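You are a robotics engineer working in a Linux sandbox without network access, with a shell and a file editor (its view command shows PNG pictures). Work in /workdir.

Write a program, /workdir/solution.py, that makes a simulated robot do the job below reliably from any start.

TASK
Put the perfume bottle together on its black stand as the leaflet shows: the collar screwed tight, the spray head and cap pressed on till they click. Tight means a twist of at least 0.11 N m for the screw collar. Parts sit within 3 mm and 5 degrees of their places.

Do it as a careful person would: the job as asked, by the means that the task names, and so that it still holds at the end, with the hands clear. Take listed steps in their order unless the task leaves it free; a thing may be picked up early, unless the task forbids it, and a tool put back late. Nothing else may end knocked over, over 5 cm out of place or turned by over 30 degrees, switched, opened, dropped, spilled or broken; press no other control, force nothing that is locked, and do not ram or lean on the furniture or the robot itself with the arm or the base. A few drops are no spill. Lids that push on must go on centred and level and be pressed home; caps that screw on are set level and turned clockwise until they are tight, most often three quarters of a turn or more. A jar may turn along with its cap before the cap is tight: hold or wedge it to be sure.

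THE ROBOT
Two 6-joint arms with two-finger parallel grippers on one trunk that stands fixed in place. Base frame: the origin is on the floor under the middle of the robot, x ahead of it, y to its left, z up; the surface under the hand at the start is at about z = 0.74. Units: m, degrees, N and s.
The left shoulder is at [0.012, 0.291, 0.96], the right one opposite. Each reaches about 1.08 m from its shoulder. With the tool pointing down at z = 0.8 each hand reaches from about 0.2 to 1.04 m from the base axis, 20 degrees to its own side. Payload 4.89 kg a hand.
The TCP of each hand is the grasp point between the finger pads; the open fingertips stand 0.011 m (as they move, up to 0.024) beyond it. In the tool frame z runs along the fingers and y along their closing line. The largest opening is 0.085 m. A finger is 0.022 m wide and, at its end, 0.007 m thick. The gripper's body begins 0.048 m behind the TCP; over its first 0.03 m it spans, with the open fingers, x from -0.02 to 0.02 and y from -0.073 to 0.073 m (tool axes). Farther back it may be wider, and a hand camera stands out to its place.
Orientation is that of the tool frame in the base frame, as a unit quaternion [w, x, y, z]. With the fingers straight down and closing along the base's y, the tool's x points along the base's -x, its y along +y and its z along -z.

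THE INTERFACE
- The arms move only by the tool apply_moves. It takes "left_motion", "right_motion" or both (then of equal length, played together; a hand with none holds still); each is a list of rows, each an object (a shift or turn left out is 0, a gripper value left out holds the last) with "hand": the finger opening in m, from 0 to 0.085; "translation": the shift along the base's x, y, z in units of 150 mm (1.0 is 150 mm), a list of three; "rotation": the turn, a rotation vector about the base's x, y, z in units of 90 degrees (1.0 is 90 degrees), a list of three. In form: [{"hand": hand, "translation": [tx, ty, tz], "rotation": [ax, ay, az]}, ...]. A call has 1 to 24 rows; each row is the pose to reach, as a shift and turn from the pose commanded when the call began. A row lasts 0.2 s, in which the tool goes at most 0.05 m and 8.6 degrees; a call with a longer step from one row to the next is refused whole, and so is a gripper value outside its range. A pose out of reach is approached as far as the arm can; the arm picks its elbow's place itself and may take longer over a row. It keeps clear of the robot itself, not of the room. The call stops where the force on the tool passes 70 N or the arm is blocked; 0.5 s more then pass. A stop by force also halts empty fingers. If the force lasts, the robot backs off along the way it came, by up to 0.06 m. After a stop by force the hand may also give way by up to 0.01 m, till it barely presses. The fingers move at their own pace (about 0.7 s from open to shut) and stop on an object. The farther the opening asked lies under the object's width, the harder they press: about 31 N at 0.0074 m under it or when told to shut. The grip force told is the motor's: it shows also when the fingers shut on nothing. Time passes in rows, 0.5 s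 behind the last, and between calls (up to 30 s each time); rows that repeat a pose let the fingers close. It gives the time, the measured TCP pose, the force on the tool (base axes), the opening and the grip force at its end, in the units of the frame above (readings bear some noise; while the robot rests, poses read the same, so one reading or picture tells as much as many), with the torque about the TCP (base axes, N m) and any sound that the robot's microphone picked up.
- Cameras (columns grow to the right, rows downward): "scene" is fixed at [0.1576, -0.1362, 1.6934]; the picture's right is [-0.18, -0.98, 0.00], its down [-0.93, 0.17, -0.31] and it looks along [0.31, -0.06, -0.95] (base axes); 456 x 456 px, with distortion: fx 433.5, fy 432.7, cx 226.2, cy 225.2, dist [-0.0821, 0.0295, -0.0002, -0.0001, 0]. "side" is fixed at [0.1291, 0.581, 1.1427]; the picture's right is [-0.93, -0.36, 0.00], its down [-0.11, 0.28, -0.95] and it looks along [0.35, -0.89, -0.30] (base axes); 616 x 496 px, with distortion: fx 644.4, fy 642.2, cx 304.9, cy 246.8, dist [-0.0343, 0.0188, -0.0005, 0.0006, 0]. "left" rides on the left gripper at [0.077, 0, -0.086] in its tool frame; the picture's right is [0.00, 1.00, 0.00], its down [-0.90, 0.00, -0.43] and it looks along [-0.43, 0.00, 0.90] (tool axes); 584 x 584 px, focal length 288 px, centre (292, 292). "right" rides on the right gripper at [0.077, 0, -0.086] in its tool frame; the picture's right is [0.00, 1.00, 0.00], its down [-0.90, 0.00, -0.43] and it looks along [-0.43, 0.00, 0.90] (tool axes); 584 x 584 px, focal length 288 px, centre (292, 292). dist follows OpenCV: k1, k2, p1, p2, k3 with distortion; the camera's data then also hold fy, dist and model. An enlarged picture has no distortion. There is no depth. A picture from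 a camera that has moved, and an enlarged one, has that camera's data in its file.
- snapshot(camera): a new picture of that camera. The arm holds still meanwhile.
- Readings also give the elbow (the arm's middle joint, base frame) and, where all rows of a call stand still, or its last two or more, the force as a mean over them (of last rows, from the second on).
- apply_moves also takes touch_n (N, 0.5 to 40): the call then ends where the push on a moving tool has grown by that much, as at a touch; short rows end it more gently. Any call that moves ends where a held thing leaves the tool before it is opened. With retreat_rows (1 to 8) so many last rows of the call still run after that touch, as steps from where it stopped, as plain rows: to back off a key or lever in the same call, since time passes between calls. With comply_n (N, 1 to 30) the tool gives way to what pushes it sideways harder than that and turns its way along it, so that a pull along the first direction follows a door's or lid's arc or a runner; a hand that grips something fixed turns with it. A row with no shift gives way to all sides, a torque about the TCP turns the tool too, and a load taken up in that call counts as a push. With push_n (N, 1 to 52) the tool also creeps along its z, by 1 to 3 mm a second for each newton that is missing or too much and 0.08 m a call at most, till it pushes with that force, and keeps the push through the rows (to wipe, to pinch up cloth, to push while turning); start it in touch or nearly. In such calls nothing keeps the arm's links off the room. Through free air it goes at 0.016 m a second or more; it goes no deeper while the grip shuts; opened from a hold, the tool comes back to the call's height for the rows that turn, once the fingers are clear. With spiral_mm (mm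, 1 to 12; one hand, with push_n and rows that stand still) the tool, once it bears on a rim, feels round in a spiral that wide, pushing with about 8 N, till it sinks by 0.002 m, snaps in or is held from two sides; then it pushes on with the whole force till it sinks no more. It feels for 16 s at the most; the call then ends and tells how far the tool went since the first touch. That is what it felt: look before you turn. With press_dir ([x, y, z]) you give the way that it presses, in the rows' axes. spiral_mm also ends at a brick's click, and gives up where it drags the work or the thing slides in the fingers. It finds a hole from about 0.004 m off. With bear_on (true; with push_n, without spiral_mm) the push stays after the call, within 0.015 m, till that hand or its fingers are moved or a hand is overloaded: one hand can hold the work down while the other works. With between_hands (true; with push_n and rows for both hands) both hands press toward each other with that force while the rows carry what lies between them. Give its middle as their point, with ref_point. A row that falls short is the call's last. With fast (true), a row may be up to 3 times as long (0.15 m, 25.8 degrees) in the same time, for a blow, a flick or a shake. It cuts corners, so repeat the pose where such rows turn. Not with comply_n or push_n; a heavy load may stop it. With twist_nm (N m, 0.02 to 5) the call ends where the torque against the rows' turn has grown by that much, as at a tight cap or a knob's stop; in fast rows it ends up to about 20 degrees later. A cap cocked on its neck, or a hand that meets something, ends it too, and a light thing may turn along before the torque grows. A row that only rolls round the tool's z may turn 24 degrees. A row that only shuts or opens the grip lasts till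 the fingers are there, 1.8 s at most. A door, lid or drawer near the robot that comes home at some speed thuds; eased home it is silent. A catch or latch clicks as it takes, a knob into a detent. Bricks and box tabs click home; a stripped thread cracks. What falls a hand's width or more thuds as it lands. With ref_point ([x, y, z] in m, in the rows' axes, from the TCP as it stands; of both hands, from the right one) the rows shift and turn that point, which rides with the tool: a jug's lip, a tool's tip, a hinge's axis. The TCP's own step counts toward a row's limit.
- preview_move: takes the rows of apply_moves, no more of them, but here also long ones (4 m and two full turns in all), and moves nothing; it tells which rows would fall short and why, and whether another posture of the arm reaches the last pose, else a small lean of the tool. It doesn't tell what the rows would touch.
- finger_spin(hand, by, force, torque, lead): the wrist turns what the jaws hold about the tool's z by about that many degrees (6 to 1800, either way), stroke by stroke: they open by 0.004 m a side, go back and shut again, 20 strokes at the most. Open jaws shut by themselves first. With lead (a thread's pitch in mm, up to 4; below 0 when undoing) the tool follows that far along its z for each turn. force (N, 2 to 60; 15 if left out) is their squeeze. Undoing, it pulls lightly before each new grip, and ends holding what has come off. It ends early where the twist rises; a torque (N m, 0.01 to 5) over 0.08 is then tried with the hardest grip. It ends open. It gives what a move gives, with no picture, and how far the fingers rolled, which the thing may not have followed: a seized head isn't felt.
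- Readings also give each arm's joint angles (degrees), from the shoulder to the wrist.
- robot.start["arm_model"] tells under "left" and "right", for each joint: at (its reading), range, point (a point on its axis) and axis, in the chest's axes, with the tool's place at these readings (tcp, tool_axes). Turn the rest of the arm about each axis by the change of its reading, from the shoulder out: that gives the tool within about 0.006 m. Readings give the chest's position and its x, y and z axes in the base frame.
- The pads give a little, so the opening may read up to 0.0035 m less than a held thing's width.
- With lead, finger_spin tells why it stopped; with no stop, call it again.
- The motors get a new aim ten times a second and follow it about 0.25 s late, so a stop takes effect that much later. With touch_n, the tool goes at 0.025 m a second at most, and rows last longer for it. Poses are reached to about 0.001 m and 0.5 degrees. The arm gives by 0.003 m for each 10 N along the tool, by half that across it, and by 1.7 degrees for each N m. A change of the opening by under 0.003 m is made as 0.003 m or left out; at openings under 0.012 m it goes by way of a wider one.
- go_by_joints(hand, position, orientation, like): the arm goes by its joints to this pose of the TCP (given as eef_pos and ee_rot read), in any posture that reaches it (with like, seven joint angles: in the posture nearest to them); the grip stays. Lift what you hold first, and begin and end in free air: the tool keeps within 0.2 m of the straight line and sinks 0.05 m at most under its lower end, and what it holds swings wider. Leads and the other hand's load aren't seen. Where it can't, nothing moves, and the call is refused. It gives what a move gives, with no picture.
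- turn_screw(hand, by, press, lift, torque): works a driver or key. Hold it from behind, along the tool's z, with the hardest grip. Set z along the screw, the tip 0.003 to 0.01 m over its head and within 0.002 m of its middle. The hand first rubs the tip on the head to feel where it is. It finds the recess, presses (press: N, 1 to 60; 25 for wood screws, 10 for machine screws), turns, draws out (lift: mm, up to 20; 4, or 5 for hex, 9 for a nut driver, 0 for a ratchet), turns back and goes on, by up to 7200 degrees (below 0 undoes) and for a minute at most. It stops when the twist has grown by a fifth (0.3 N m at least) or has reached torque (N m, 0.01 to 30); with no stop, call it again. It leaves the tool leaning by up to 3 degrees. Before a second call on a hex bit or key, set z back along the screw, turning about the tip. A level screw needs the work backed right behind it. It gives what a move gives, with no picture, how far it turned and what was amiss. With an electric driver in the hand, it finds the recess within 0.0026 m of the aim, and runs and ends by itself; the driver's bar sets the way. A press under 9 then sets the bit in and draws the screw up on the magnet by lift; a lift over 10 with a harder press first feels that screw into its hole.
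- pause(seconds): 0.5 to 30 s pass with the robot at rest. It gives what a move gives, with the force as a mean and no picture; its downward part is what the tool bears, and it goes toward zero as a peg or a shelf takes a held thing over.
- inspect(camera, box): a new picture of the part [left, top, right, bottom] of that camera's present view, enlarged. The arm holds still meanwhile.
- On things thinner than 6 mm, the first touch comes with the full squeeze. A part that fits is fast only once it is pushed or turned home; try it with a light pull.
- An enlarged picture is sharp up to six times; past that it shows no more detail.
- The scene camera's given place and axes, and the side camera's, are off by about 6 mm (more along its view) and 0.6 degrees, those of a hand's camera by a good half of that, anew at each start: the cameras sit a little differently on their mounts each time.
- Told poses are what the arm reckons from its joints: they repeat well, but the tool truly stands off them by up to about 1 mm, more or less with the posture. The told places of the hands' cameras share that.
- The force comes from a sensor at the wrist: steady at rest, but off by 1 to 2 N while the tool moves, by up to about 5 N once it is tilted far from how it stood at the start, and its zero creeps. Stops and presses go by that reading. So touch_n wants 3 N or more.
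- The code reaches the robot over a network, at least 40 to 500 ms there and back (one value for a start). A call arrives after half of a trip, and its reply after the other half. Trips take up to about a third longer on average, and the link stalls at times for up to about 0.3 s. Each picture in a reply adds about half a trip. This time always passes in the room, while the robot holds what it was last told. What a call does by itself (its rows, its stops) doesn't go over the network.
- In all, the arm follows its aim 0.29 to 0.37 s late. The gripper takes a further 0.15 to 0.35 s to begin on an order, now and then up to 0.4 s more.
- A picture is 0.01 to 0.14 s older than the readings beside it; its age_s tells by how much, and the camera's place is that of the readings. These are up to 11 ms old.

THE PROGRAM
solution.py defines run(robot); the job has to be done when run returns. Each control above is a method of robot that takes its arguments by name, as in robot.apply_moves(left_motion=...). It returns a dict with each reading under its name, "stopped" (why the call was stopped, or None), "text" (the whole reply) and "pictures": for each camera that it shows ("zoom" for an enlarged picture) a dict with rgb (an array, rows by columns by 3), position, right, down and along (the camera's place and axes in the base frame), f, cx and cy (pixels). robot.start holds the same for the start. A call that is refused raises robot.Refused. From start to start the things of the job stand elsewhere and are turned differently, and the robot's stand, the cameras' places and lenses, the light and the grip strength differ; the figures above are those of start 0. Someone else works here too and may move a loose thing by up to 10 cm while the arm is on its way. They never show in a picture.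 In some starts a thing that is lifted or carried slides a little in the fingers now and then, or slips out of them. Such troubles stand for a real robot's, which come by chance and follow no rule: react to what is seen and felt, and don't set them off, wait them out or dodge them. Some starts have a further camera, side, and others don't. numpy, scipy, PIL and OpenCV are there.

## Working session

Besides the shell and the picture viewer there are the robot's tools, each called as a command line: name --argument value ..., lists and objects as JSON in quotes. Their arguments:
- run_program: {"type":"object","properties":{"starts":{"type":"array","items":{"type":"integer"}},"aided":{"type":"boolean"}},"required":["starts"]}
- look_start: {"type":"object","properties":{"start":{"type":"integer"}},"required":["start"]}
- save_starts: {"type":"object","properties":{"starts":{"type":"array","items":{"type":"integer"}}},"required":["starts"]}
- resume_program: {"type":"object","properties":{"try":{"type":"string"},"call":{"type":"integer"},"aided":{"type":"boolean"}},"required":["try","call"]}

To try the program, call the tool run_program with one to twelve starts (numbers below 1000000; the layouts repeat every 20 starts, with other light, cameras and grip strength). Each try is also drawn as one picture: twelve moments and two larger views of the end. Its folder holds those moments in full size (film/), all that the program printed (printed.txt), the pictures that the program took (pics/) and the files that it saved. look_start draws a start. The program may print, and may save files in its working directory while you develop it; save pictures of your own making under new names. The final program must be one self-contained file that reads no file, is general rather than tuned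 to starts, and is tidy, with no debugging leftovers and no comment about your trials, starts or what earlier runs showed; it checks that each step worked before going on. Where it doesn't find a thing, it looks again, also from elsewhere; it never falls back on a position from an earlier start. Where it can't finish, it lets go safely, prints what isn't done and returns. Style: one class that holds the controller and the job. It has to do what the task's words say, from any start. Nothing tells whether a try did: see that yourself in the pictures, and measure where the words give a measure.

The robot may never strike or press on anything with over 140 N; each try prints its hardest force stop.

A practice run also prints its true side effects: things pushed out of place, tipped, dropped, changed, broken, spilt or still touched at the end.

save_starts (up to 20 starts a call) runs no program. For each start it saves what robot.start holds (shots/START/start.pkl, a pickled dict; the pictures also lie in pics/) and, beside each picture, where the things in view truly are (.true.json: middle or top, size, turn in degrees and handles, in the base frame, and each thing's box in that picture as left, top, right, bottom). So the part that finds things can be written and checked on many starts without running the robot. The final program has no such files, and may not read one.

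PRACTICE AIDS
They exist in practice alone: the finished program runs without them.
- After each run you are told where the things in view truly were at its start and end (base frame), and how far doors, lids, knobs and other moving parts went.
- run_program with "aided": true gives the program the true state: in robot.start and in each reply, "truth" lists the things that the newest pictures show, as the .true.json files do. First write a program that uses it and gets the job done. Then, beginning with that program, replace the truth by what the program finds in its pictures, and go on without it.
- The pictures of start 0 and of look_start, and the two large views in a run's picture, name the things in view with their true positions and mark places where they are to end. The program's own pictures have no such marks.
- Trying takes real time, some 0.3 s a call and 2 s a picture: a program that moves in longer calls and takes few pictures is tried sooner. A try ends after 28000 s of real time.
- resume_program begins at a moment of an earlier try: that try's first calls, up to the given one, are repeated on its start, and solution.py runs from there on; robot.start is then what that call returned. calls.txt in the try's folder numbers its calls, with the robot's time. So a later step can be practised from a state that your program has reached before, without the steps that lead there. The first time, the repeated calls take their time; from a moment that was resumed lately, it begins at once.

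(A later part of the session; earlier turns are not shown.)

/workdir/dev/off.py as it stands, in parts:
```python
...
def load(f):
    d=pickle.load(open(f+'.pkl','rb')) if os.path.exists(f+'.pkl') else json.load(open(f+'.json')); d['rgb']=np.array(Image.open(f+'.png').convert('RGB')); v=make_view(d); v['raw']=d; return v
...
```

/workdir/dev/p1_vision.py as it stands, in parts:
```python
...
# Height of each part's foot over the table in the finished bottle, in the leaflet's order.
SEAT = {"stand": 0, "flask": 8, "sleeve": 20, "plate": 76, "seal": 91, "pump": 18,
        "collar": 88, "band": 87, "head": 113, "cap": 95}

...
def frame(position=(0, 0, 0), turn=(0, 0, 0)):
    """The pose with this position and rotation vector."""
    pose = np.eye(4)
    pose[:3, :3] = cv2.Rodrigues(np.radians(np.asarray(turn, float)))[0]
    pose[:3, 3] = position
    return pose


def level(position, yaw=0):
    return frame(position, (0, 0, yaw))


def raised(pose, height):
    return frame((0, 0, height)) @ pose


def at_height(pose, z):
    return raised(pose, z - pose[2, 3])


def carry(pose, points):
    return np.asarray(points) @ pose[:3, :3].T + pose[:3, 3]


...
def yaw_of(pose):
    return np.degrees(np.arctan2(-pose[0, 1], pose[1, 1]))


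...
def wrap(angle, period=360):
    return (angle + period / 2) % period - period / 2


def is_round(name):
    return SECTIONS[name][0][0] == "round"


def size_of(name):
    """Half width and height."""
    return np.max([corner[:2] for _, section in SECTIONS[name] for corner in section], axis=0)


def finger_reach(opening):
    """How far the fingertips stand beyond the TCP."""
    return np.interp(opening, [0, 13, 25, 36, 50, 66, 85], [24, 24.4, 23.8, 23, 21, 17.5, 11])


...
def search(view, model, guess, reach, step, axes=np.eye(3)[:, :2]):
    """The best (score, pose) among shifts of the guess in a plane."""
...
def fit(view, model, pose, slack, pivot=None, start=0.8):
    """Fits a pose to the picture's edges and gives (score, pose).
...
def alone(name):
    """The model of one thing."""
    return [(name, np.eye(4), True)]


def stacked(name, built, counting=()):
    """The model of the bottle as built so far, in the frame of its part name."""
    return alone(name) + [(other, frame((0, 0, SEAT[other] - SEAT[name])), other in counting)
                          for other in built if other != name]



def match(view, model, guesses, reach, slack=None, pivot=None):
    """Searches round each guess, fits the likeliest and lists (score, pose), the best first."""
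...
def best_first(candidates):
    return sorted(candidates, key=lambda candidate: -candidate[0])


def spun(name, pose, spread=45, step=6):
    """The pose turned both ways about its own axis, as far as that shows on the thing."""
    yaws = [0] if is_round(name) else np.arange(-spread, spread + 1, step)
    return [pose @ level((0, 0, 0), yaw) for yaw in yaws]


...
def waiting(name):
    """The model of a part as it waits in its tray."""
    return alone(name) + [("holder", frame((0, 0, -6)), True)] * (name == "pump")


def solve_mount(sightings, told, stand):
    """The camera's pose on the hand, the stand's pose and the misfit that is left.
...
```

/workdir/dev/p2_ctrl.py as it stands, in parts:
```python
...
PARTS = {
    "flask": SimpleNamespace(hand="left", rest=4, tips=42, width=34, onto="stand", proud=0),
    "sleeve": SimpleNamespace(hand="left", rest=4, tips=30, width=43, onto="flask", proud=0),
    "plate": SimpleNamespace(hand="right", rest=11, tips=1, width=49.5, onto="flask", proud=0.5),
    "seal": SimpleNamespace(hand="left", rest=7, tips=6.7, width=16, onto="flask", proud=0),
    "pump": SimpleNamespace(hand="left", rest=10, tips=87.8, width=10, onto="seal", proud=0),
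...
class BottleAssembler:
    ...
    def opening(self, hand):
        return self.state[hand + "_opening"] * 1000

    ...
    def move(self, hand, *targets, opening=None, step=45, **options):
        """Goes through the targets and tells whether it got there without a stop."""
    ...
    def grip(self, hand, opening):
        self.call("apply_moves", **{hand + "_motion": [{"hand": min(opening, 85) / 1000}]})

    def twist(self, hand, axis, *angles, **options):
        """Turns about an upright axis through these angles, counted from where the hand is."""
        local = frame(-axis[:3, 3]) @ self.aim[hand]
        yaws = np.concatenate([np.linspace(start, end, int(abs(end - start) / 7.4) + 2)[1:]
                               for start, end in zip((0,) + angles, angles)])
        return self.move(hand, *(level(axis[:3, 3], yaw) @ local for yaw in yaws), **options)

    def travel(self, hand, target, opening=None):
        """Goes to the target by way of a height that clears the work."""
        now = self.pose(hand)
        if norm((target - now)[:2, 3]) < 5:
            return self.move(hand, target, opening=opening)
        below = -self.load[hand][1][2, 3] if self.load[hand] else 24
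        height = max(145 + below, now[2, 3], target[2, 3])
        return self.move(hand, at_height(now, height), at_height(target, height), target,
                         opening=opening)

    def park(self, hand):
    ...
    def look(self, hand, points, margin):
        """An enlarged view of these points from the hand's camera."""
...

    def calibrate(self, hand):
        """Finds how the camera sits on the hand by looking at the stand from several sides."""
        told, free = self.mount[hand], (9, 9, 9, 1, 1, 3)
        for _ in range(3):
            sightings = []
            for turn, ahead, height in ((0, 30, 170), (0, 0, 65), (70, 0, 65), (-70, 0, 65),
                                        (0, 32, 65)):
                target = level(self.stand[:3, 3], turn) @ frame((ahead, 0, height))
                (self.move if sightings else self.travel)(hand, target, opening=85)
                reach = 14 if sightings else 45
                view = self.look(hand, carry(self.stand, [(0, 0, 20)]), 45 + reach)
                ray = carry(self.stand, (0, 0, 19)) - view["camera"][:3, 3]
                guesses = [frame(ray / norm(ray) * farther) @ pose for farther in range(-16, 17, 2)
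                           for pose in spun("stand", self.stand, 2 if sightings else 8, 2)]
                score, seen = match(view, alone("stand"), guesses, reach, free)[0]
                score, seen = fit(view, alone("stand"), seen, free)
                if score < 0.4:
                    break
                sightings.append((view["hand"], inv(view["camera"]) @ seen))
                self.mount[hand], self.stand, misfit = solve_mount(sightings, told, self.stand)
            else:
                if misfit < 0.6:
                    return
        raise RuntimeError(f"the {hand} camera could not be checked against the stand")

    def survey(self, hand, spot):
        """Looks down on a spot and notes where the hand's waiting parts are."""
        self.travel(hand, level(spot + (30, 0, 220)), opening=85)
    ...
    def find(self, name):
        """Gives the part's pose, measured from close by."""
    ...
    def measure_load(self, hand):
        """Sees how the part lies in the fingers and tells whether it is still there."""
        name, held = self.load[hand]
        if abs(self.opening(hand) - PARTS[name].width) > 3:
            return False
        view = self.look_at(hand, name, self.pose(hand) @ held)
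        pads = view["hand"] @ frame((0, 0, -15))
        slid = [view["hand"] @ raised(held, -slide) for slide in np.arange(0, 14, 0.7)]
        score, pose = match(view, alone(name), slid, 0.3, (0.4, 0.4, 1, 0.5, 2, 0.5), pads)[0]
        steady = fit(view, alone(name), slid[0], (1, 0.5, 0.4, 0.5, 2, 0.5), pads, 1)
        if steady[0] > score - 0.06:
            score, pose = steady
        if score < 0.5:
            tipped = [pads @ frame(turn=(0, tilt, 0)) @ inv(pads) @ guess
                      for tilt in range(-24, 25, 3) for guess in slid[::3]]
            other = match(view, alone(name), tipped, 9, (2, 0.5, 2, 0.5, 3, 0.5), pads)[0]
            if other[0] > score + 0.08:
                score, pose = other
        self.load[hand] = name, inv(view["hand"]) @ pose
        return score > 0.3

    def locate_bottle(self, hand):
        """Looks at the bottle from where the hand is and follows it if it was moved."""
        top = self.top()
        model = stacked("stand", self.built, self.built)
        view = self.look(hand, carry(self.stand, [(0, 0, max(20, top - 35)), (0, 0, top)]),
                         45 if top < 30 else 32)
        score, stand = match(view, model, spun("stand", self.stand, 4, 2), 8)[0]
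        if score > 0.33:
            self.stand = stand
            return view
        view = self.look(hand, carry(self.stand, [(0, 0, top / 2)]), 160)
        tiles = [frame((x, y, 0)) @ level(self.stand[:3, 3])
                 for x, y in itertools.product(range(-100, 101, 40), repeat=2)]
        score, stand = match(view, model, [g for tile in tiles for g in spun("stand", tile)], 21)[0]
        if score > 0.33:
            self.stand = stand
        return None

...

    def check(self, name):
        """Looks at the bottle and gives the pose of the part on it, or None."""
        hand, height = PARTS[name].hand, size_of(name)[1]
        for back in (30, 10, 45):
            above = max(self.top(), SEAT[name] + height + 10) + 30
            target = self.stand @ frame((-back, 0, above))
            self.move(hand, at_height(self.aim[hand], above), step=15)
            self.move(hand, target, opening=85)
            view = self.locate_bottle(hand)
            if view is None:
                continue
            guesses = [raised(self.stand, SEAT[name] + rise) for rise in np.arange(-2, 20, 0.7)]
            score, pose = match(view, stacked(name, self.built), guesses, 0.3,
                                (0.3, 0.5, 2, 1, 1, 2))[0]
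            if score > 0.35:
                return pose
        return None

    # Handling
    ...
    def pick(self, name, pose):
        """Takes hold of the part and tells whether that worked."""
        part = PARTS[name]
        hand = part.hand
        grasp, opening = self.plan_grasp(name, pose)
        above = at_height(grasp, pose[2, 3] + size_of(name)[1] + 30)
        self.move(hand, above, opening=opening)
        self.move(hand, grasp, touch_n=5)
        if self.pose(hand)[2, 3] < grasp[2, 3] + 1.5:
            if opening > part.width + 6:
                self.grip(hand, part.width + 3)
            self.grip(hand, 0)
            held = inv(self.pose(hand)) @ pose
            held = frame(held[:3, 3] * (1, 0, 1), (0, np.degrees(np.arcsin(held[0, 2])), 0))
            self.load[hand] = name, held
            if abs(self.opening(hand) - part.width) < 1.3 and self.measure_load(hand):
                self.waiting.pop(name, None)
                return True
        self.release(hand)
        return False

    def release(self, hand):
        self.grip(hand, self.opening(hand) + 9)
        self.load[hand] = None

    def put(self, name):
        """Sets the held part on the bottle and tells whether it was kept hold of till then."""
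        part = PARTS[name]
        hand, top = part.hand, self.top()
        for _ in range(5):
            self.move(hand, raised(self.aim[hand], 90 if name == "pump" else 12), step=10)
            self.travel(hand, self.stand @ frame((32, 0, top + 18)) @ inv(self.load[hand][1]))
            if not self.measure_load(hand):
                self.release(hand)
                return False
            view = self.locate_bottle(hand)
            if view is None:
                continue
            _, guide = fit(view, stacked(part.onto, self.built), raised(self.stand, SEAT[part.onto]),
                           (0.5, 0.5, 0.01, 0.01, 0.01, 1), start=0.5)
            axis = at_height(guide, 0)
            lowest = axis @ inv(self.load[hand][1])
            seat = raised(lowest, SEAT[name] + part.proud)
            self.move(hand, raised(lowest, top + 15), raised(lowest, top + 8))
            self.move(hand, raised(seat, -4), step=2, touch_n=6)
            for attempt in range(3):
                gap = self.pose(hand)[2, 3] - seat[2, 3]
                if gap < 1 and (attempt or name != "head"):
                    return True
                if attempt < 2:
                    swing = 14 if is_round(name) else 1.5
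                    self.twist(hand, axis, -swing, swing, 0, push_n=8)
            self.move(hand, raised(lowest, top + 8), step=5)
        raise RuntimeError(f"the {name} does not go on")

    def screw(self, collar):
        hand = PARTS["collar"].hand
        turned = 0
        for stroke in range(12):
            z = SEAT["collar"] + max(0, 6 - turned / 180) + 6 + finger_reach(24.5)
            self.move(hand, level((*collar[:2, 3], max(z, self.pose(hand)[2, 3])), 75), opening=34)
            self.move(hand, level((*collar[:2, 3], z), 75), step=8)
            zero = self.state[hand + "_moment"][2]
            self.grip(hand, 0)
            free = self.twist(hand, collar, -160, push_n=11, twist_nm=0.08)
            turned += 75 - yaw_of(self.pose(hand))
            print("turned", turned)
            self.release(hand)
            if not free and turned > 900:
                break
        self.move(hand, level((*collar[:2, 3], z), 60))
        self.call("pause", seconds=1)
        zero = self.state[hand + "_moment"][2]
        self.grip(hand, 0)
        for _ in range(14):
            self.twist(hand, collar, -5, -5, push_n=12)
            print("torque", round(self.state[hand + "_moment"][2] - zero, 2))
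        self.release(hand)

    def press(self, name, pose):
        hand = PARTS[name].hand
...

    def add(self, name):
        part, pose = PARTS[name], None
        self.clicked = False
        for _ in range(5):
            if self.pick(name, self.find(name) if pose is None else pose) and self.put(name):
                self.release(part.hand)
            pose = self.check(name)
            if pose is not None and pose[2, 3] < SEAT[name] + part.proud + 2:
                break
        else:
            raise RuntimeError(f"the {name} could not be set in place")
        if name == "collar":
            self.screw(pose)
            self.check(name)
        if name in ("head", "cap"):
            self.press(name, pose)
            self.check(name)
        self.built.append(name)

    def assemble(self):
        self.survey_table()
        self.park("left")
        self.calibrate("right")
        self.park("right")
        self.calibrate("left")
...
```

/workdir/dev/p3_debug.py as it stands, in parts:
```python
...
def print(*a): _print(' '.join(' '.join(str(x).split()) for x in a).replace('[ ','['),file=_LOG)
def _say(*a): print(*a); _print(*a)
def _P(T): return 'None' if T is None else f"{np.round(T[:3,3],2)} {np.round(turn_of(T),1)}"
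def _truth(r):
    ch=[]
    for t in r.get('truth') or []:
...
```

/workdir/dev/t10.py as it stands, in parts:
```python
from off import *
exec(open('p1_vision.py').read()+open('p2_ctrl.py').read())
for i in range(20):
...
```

View /workdir/runs/014_start4/film.png

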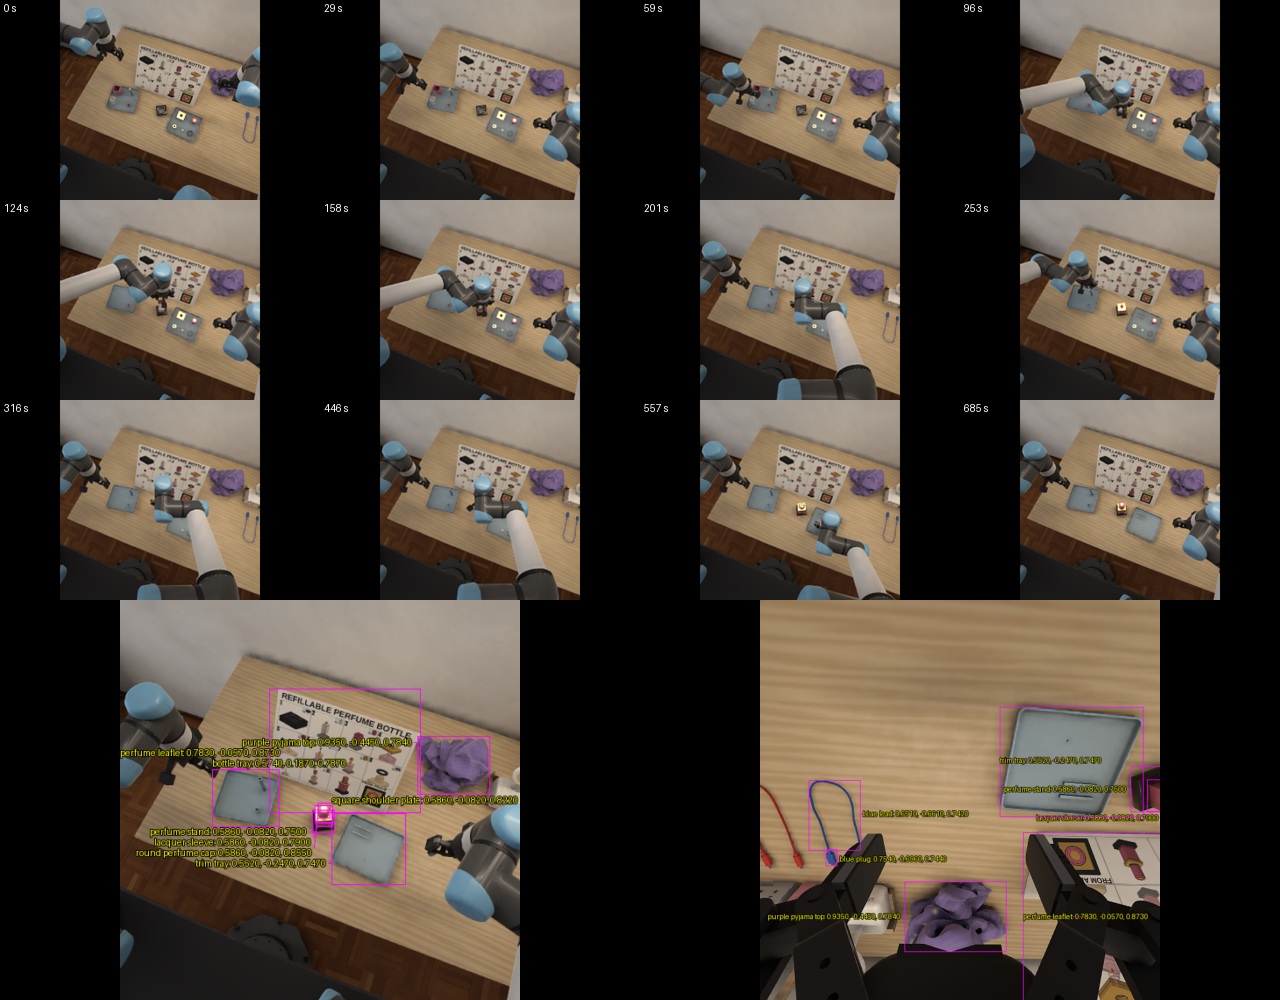

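```bash
cd /workdir/dev; cat > ed.py <<'E'
import re
def method(name,new,f='p2_ctrl.py',after=None):
    """replace (or insert after another) a method / function"""
    s=open(f).read()
    ind='    ' if f.startswith('p2') else ''
    pat=lambda n: re.compile(r'^'+ind+r'def '+n+r'\(.*?\n(?=\n+'+(r'(    [d#@]|\S)' if ind else r'\S')+r'|\Z)',re.S|re.M)
    new=new.strip('\n')+'\n' if new else ''
    m=pat(name).search(s)
    if m: s=s[:m.start()-(0 if new else 1 if ind else 2)]+new+s[m.end():]
    else:
        m=pat(after).search(s); s=s[:m.end()]+('\n' if ind else '\n\n')+new+s[m.end():]
    open(f,'w').write(s)
def sub(a,b,f='p2_ctrl.py'):
    s=open(f).read(); assert s.count(a)==1,(s.count(a),a); open(f,'w').write(s.replace(a,b))
E
cat > mk <<'E'
#!/bin/bash
# mk dev|final
cd /workdir/dev
if [ "$1" = final ]; then cat p1_vision.py p2_ctrl.py | grep -v '# dev$' > ../solution.py; else cat p1_vision.py p2_ctrl.py p3_debug.py $2 > ../solution.py; fi
python -m py_compile ../solution.py && wc -l ../solution.py
E
chmod +x mk; python - <<'E'
from ed import *
sub('''SEAT = {"stand": 0, "flask": 8, "sleeve": 20, "plate": 76, "seal": 91, "pump": 18,
        "collar": 88, "band": 87, "head": 113, "cap": 95}''','''SEAT = {"stand": 0, "flask": 8.3, "sleeve": 20, "plate": 76.5, "seal": 91.3, "pump": 18.3,
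        "collar": 88.2, "band": 87.5, "head": 113.2, "cap": 95.3}''','p1_vision.py')
sub('onto="flask", proud=0.5)','onto="flask", proud=0)')
method('calibrate','''
    def calibrate(self, hand):
        """Finds how the camera sits on the hand by looking at the stand from several sides."""
        told, free = self.mount[hand], (9, 9, 9, 1, 1, 3)
        for _ in range(4):
            sightings = []
            for turn, ahead, height in ((0, 30, 180), (0, 0, 78), (70, 0, 78), (-70, 0, 78),
                                        (0, 32, 78)):
                target = level(self.stand[:3, 3], turn) @ frame((ahead, 0, height))
                (self.move if sightings else self.travel)(hand, target, opening=85)
                reach = 14 if sightings else 45
                view = self.look(hand, carry(self.stand, [(0, 0, 20)]), 45 + reach)
                ray = carry(self.stand, (0, 0, 19)) - view["camera"][:3, 3]
                guesses = [frame(ray / norm(ray) * farther) @ pose for farther in range(-20, 21, 2)
                           for pose in spun("stand", self.stand, 2 if sightings else 8, 2)]
                score, seen = match(view, alone("stand"), guesses, reach, free)[0]
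                score, seen = fit(view, alone("stand"), seen, free)
                if score < 0.4:
                    break
                sightings.append((view["hand"], inv(view["camera"]) @ seen))
                self.mount[hand], self.stand, misfit = solve_mount(sightings, told, self.stand)
            else:
                if misfit < 0.6:
                    return
            self.search_bottle(hand)
        raise RuntimeError(f"the {hand} camera could not be checked against the stand")
''')
method('locate_bottle','''
    def locate_bottle(self, hand, coming=None):
        """Measures the bottle's place, with or without the coming part, and gives the view."""
        models = [stacked("stand", self.built, self.built)]
        top = self.top()
        lowest = np.clip(top - 35, 20, 80)
        if coming:
            foot = SEAT[coming] + PARTS[coming].proud
            models.append(models[0] + [(coming, frame((0, 0, foot)), False)])
            top = max(top, foot + size_of(coming)[1])
        view = self.look(hand, carry(self.stand, [(0, 0, lowest), (0, 0, top)]),
                         45 if lowest < 30 else 34)
        score, stand = best_first(match(view, model, spun("stand", self.stand, 6, 2), 8)[0]
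                                  for model in models)[0]
        if score < 0.33:
            return None
        self.stand = level(stand[:3, 3], wrap(yaw_of(stand), 90))
        return view

    def search_bottle(self, hand):
        """Looks for the bottle from higher up, round the place where it was last seen."""
        model = stacked("stand", self.built, self.built)
        for shift in ((0, 0, 0), (-80, 0, 0), (0, 110, 0), (0, -110, 0)):
            spot = self.stand[:3, 3] + shift
            self.travel(hand, level(spot + (20, 0, 215 + self.top() / 2)))
            view = self.look(hand, [spot, spot + (0, 0, self.top())], 150)
            guesses = [pose for x, y in itertools.product(range(-100, 101, 50), repeat=2)
                       for pose in spun("stand", level(spot + (x, y, 0)), step=4)]
            score, stand = match(view, model, guesses, 26)[0]
            if score > 0.33:
                self.stand = stand
                return
        raise RuntimeError("the stand was not found")
''')
method('check','''
    def check(self, name):
        """Looks at the bottle and gives the pose of the part on it, or None."""
        hand = PARTS[name].hand
        above = max(self.top(), SEAT[name] + size_of(name)[1] + 10) + 30
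        for back in (30, 10, 45):
            self.travel(hand, self.stand @ frame((-back, 0, above)), opening=85)
            view = self.locate_bottle(hand, name)
            if view is None:
                self.search_bottle(hand)
                continue
            guesses = [raised(self.stand, SEAT[name] + rise) for rise in np.arange(-2, 20, 0.7)]
            score, pose = match(view, stacked(name, self.built), guesses, 0.3,
                                (0.3, 0.5, 2, 1, 1, 2))[0]
            if score > 0.35:
                return pose
        return None
''')
method('travel','''
    def travel(self, hand, target, opening=None):
        """Goes to the target by way of a height that clears the work."""
        now = self.pose(hand)
        below = -self.load[hand][1][2, 3] if self.load[hand] else 24
        height = max(max(self.top(), 112) + 20 + below, now[2, 3], target[2, 3])
        if height > now[2, 3] + 3:
            self.move(hand, at_height(now, min(height, now[2, 3] + 12)), at_height(now, height))
        return self.move(hand, at_height(target, height), target, opening=opening)
''')
method('put','''
    def put(self, name):
        """Sets the held part on the bottle, unless it is lost on the way."""
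        part = PARTS[name]
        hand, top = part.hand, self.top()
        for _ in range(5):
            self.travel(hand, self.stand @ frame((32, 0, top + 18)) @ inv(self.load[hand][1]))
            view = self.locate_bottle(hand)
            if not self.measure_load(hand):
                return
            if view is None:
                self.search_bottle(hand)
                continue
            _, guide = fit(view, stacked(part.onto, self.built), raised(self.stand, SEAT[part.onto]),
                           (0.5, 0.5, 0.01, 0.01, 0.01, 1), start=0.5)
            axis = at_height(guide, 0)
            lowest = axis @ inv(self.load[hand][1])
            seat = raised(lowest, SEAT[name] + part.proud)
            self.move(hand, raised(lowest, top + 15), raised(lowest, top + 8))
            self.move(hand, raised(seat, -4), step=2, touch_n=6)
            for attempt in range(2):
                gap = self.pose(hand)[2, 3] - seat[2, 3]
                print("GAP", name, round(gap, 1), np.round((self.pose(hand) - seat)[:2, 3], 1))  # dev
                if not self.holding(hand) or gap < 1 and (attempt or name != "head"):
                    return
                swing = 14 if is_round(name) else 1.5
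                self.twist(hand, axis, -swing, swing, 0, push_n=8)
            if self.pose(hand)[2, 3] - seat[2, 3] < np.clip(top - SEAT[name] - part.proud - 3, 1, 9):
                return
            self.move(hand, raised(lowest, top + 8), step=5)
        raise RuntimeError(f"the {name} does not go on")
''')
method('holding','''
    def holding(self, hand):
        return self.load[hand] and abs(self.opening(hand) - PARTS[self.load[hand][0]].width) < 3
''',after='opening')
sub('''        if abs(self.opening(hand) - PARTS[name].width) > 3:
''','''        if not self.holding(hand):
''')
sub('''                self.waiting.pop(name, None)
''','''                self.waiting.pop(name, None)
                self.move(hand, raised(grasp, 90 if name == "pump" else 10), step=10)
''')
method('screw','''
    def screw(self, collar):
        hand = PARTS["collar"].hand
        turned = 0
        for stroke in range(12):
            z = SEAT["collar"] + max(0, 6 - turned / 180) + 7 + finger_reach(24.5)
            if stroke == 0:
                self.move(hand, level((*collar[:2, 3], self.pose(hand)[2, 3]), 75), opening=34)
            self.move(hand, level((*collar[:2, 3], z), 75), step=8)
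            self.grip(hand, 0)
            free = self.twist(hand, collar, -160, push_n=11, twist_nm=0.08)
            turned += 75 - yaw_of(self.pose(hand))
            self.release(hand)
            if not free:
                print("turned", turned)
            if not free and turned > 900:
                break
        self.move(hand, level((*collar[:2, 3], z), 60))
        zero = self.state[hand + "_moment"][2]
        self.grip(hand, 0)
        for _ in range(12):
            self.twist(hand, collar, -6, -6, push_n=12)
            print("torque", round(self.state[hand + "_moment"][2] - zero, 2))
        self.release(hand)
''')
method('add','''
    def add(self, name):
        part, pose = PARTS[name], None
        self.clicked = False
        for _ in range(6):
            picked = self.pick(name, self.find(name) if pose is None else pose)
            if picked:
                self.put(name)
                self.release(part.hand)
            if picked or pose is not None:
                pose = self.check(name)
            if pose is not None and pose[2, 3] < SEAT[name] + part.proud + 2:
                break
        else:
            raise RuntimeError(f"the {name} could not be set in place")
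        if name == "collar":
            self.screw(pose)
            self.check(name)
        if name in ("head", "cap"):
            self.press(name, pose)
            print("CLICK", name, self.clicked)  # dev
            self.check(name)
        self.built.append(name)
''')
E
./mk dev; cat > sm <<'E'
#!/usr/bin/env python3
"""sm RUNNO : one summary per start"""
import sys,glob,re
for d in sorted(glob.glob(f'/workdir/runs/{sys.argv[1]}_start*'),key=lambda d:int(d.split('start')[1])):
    L=open(d+'/log.txt').read().split('\n'); out=[]; n=0; tq=[]; last={}
    for l in L:
        w=l.split()
        if l.startswith('#'):
            n=int(w[0][1:])
            if 'thud' in l: out.append(f'THUD#{n}')
            m=re.search(r'(stopped[^|]*|out of reach)',l)
            if m and 'TOUCH' not in l and 'torque grew' not in l: out.append(f'[#{n} {m[0][:90]}]')
        elif l.startswith('GAP'):
            if abs(float(w[2]))>1: out.append(f'gap:{w[1]}{w[2]}#{n}')
        elif l.startswith('MOUNT 5'): out.append('cal'+w[-1])
        elif l.startswith('turned'): out.append('turn%d'%float(w[1]))
        elif l.startswith('torque'): tq.append(float(w[1]))
        elif l.startswith('>> screw'): out.append('tq%s'%sorted(tq)[-3:])
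        elif l.startswith('CLICK'): out.append(w[1]+'-click' if w[2]=='True' else w[1]+'-NOCLICK')
        elif l.startswith('>> check') and 'None true' in l: out.append(f'NOCHECK:{w[2]}#{n}')
        elif l.startswith('>>') and 'False' in l: out.append(f'{w[1]}:{w[2]}:False#{n}')
        elif l.startswith('>> measure_load'):
            v=[float(x) for x in re.findall(r'-?\d+\.\d*',l)]
            if w[4] in last:
                dv=[round(a-b,1) for a,b in zip(v,last[w[4]])]
                if max(abs(x) for x in dv)>1.3: out.append(f'slid:{w[4]}(x{dv[0]} z{dv[2]} r{dv[4]})#{n}')
            last[w[4]]=v
        elif 'Error' in l and not 'raise' in l or 'Refused' in l: out.append(l[-120:])
        elif l.startswith(('Traceback','Not done')): out.append(l[-90:])
    print(d.split('/')[-1],n,' '.join(out))
E
chmod +x sm
```

```text
947 ../solution.py
```

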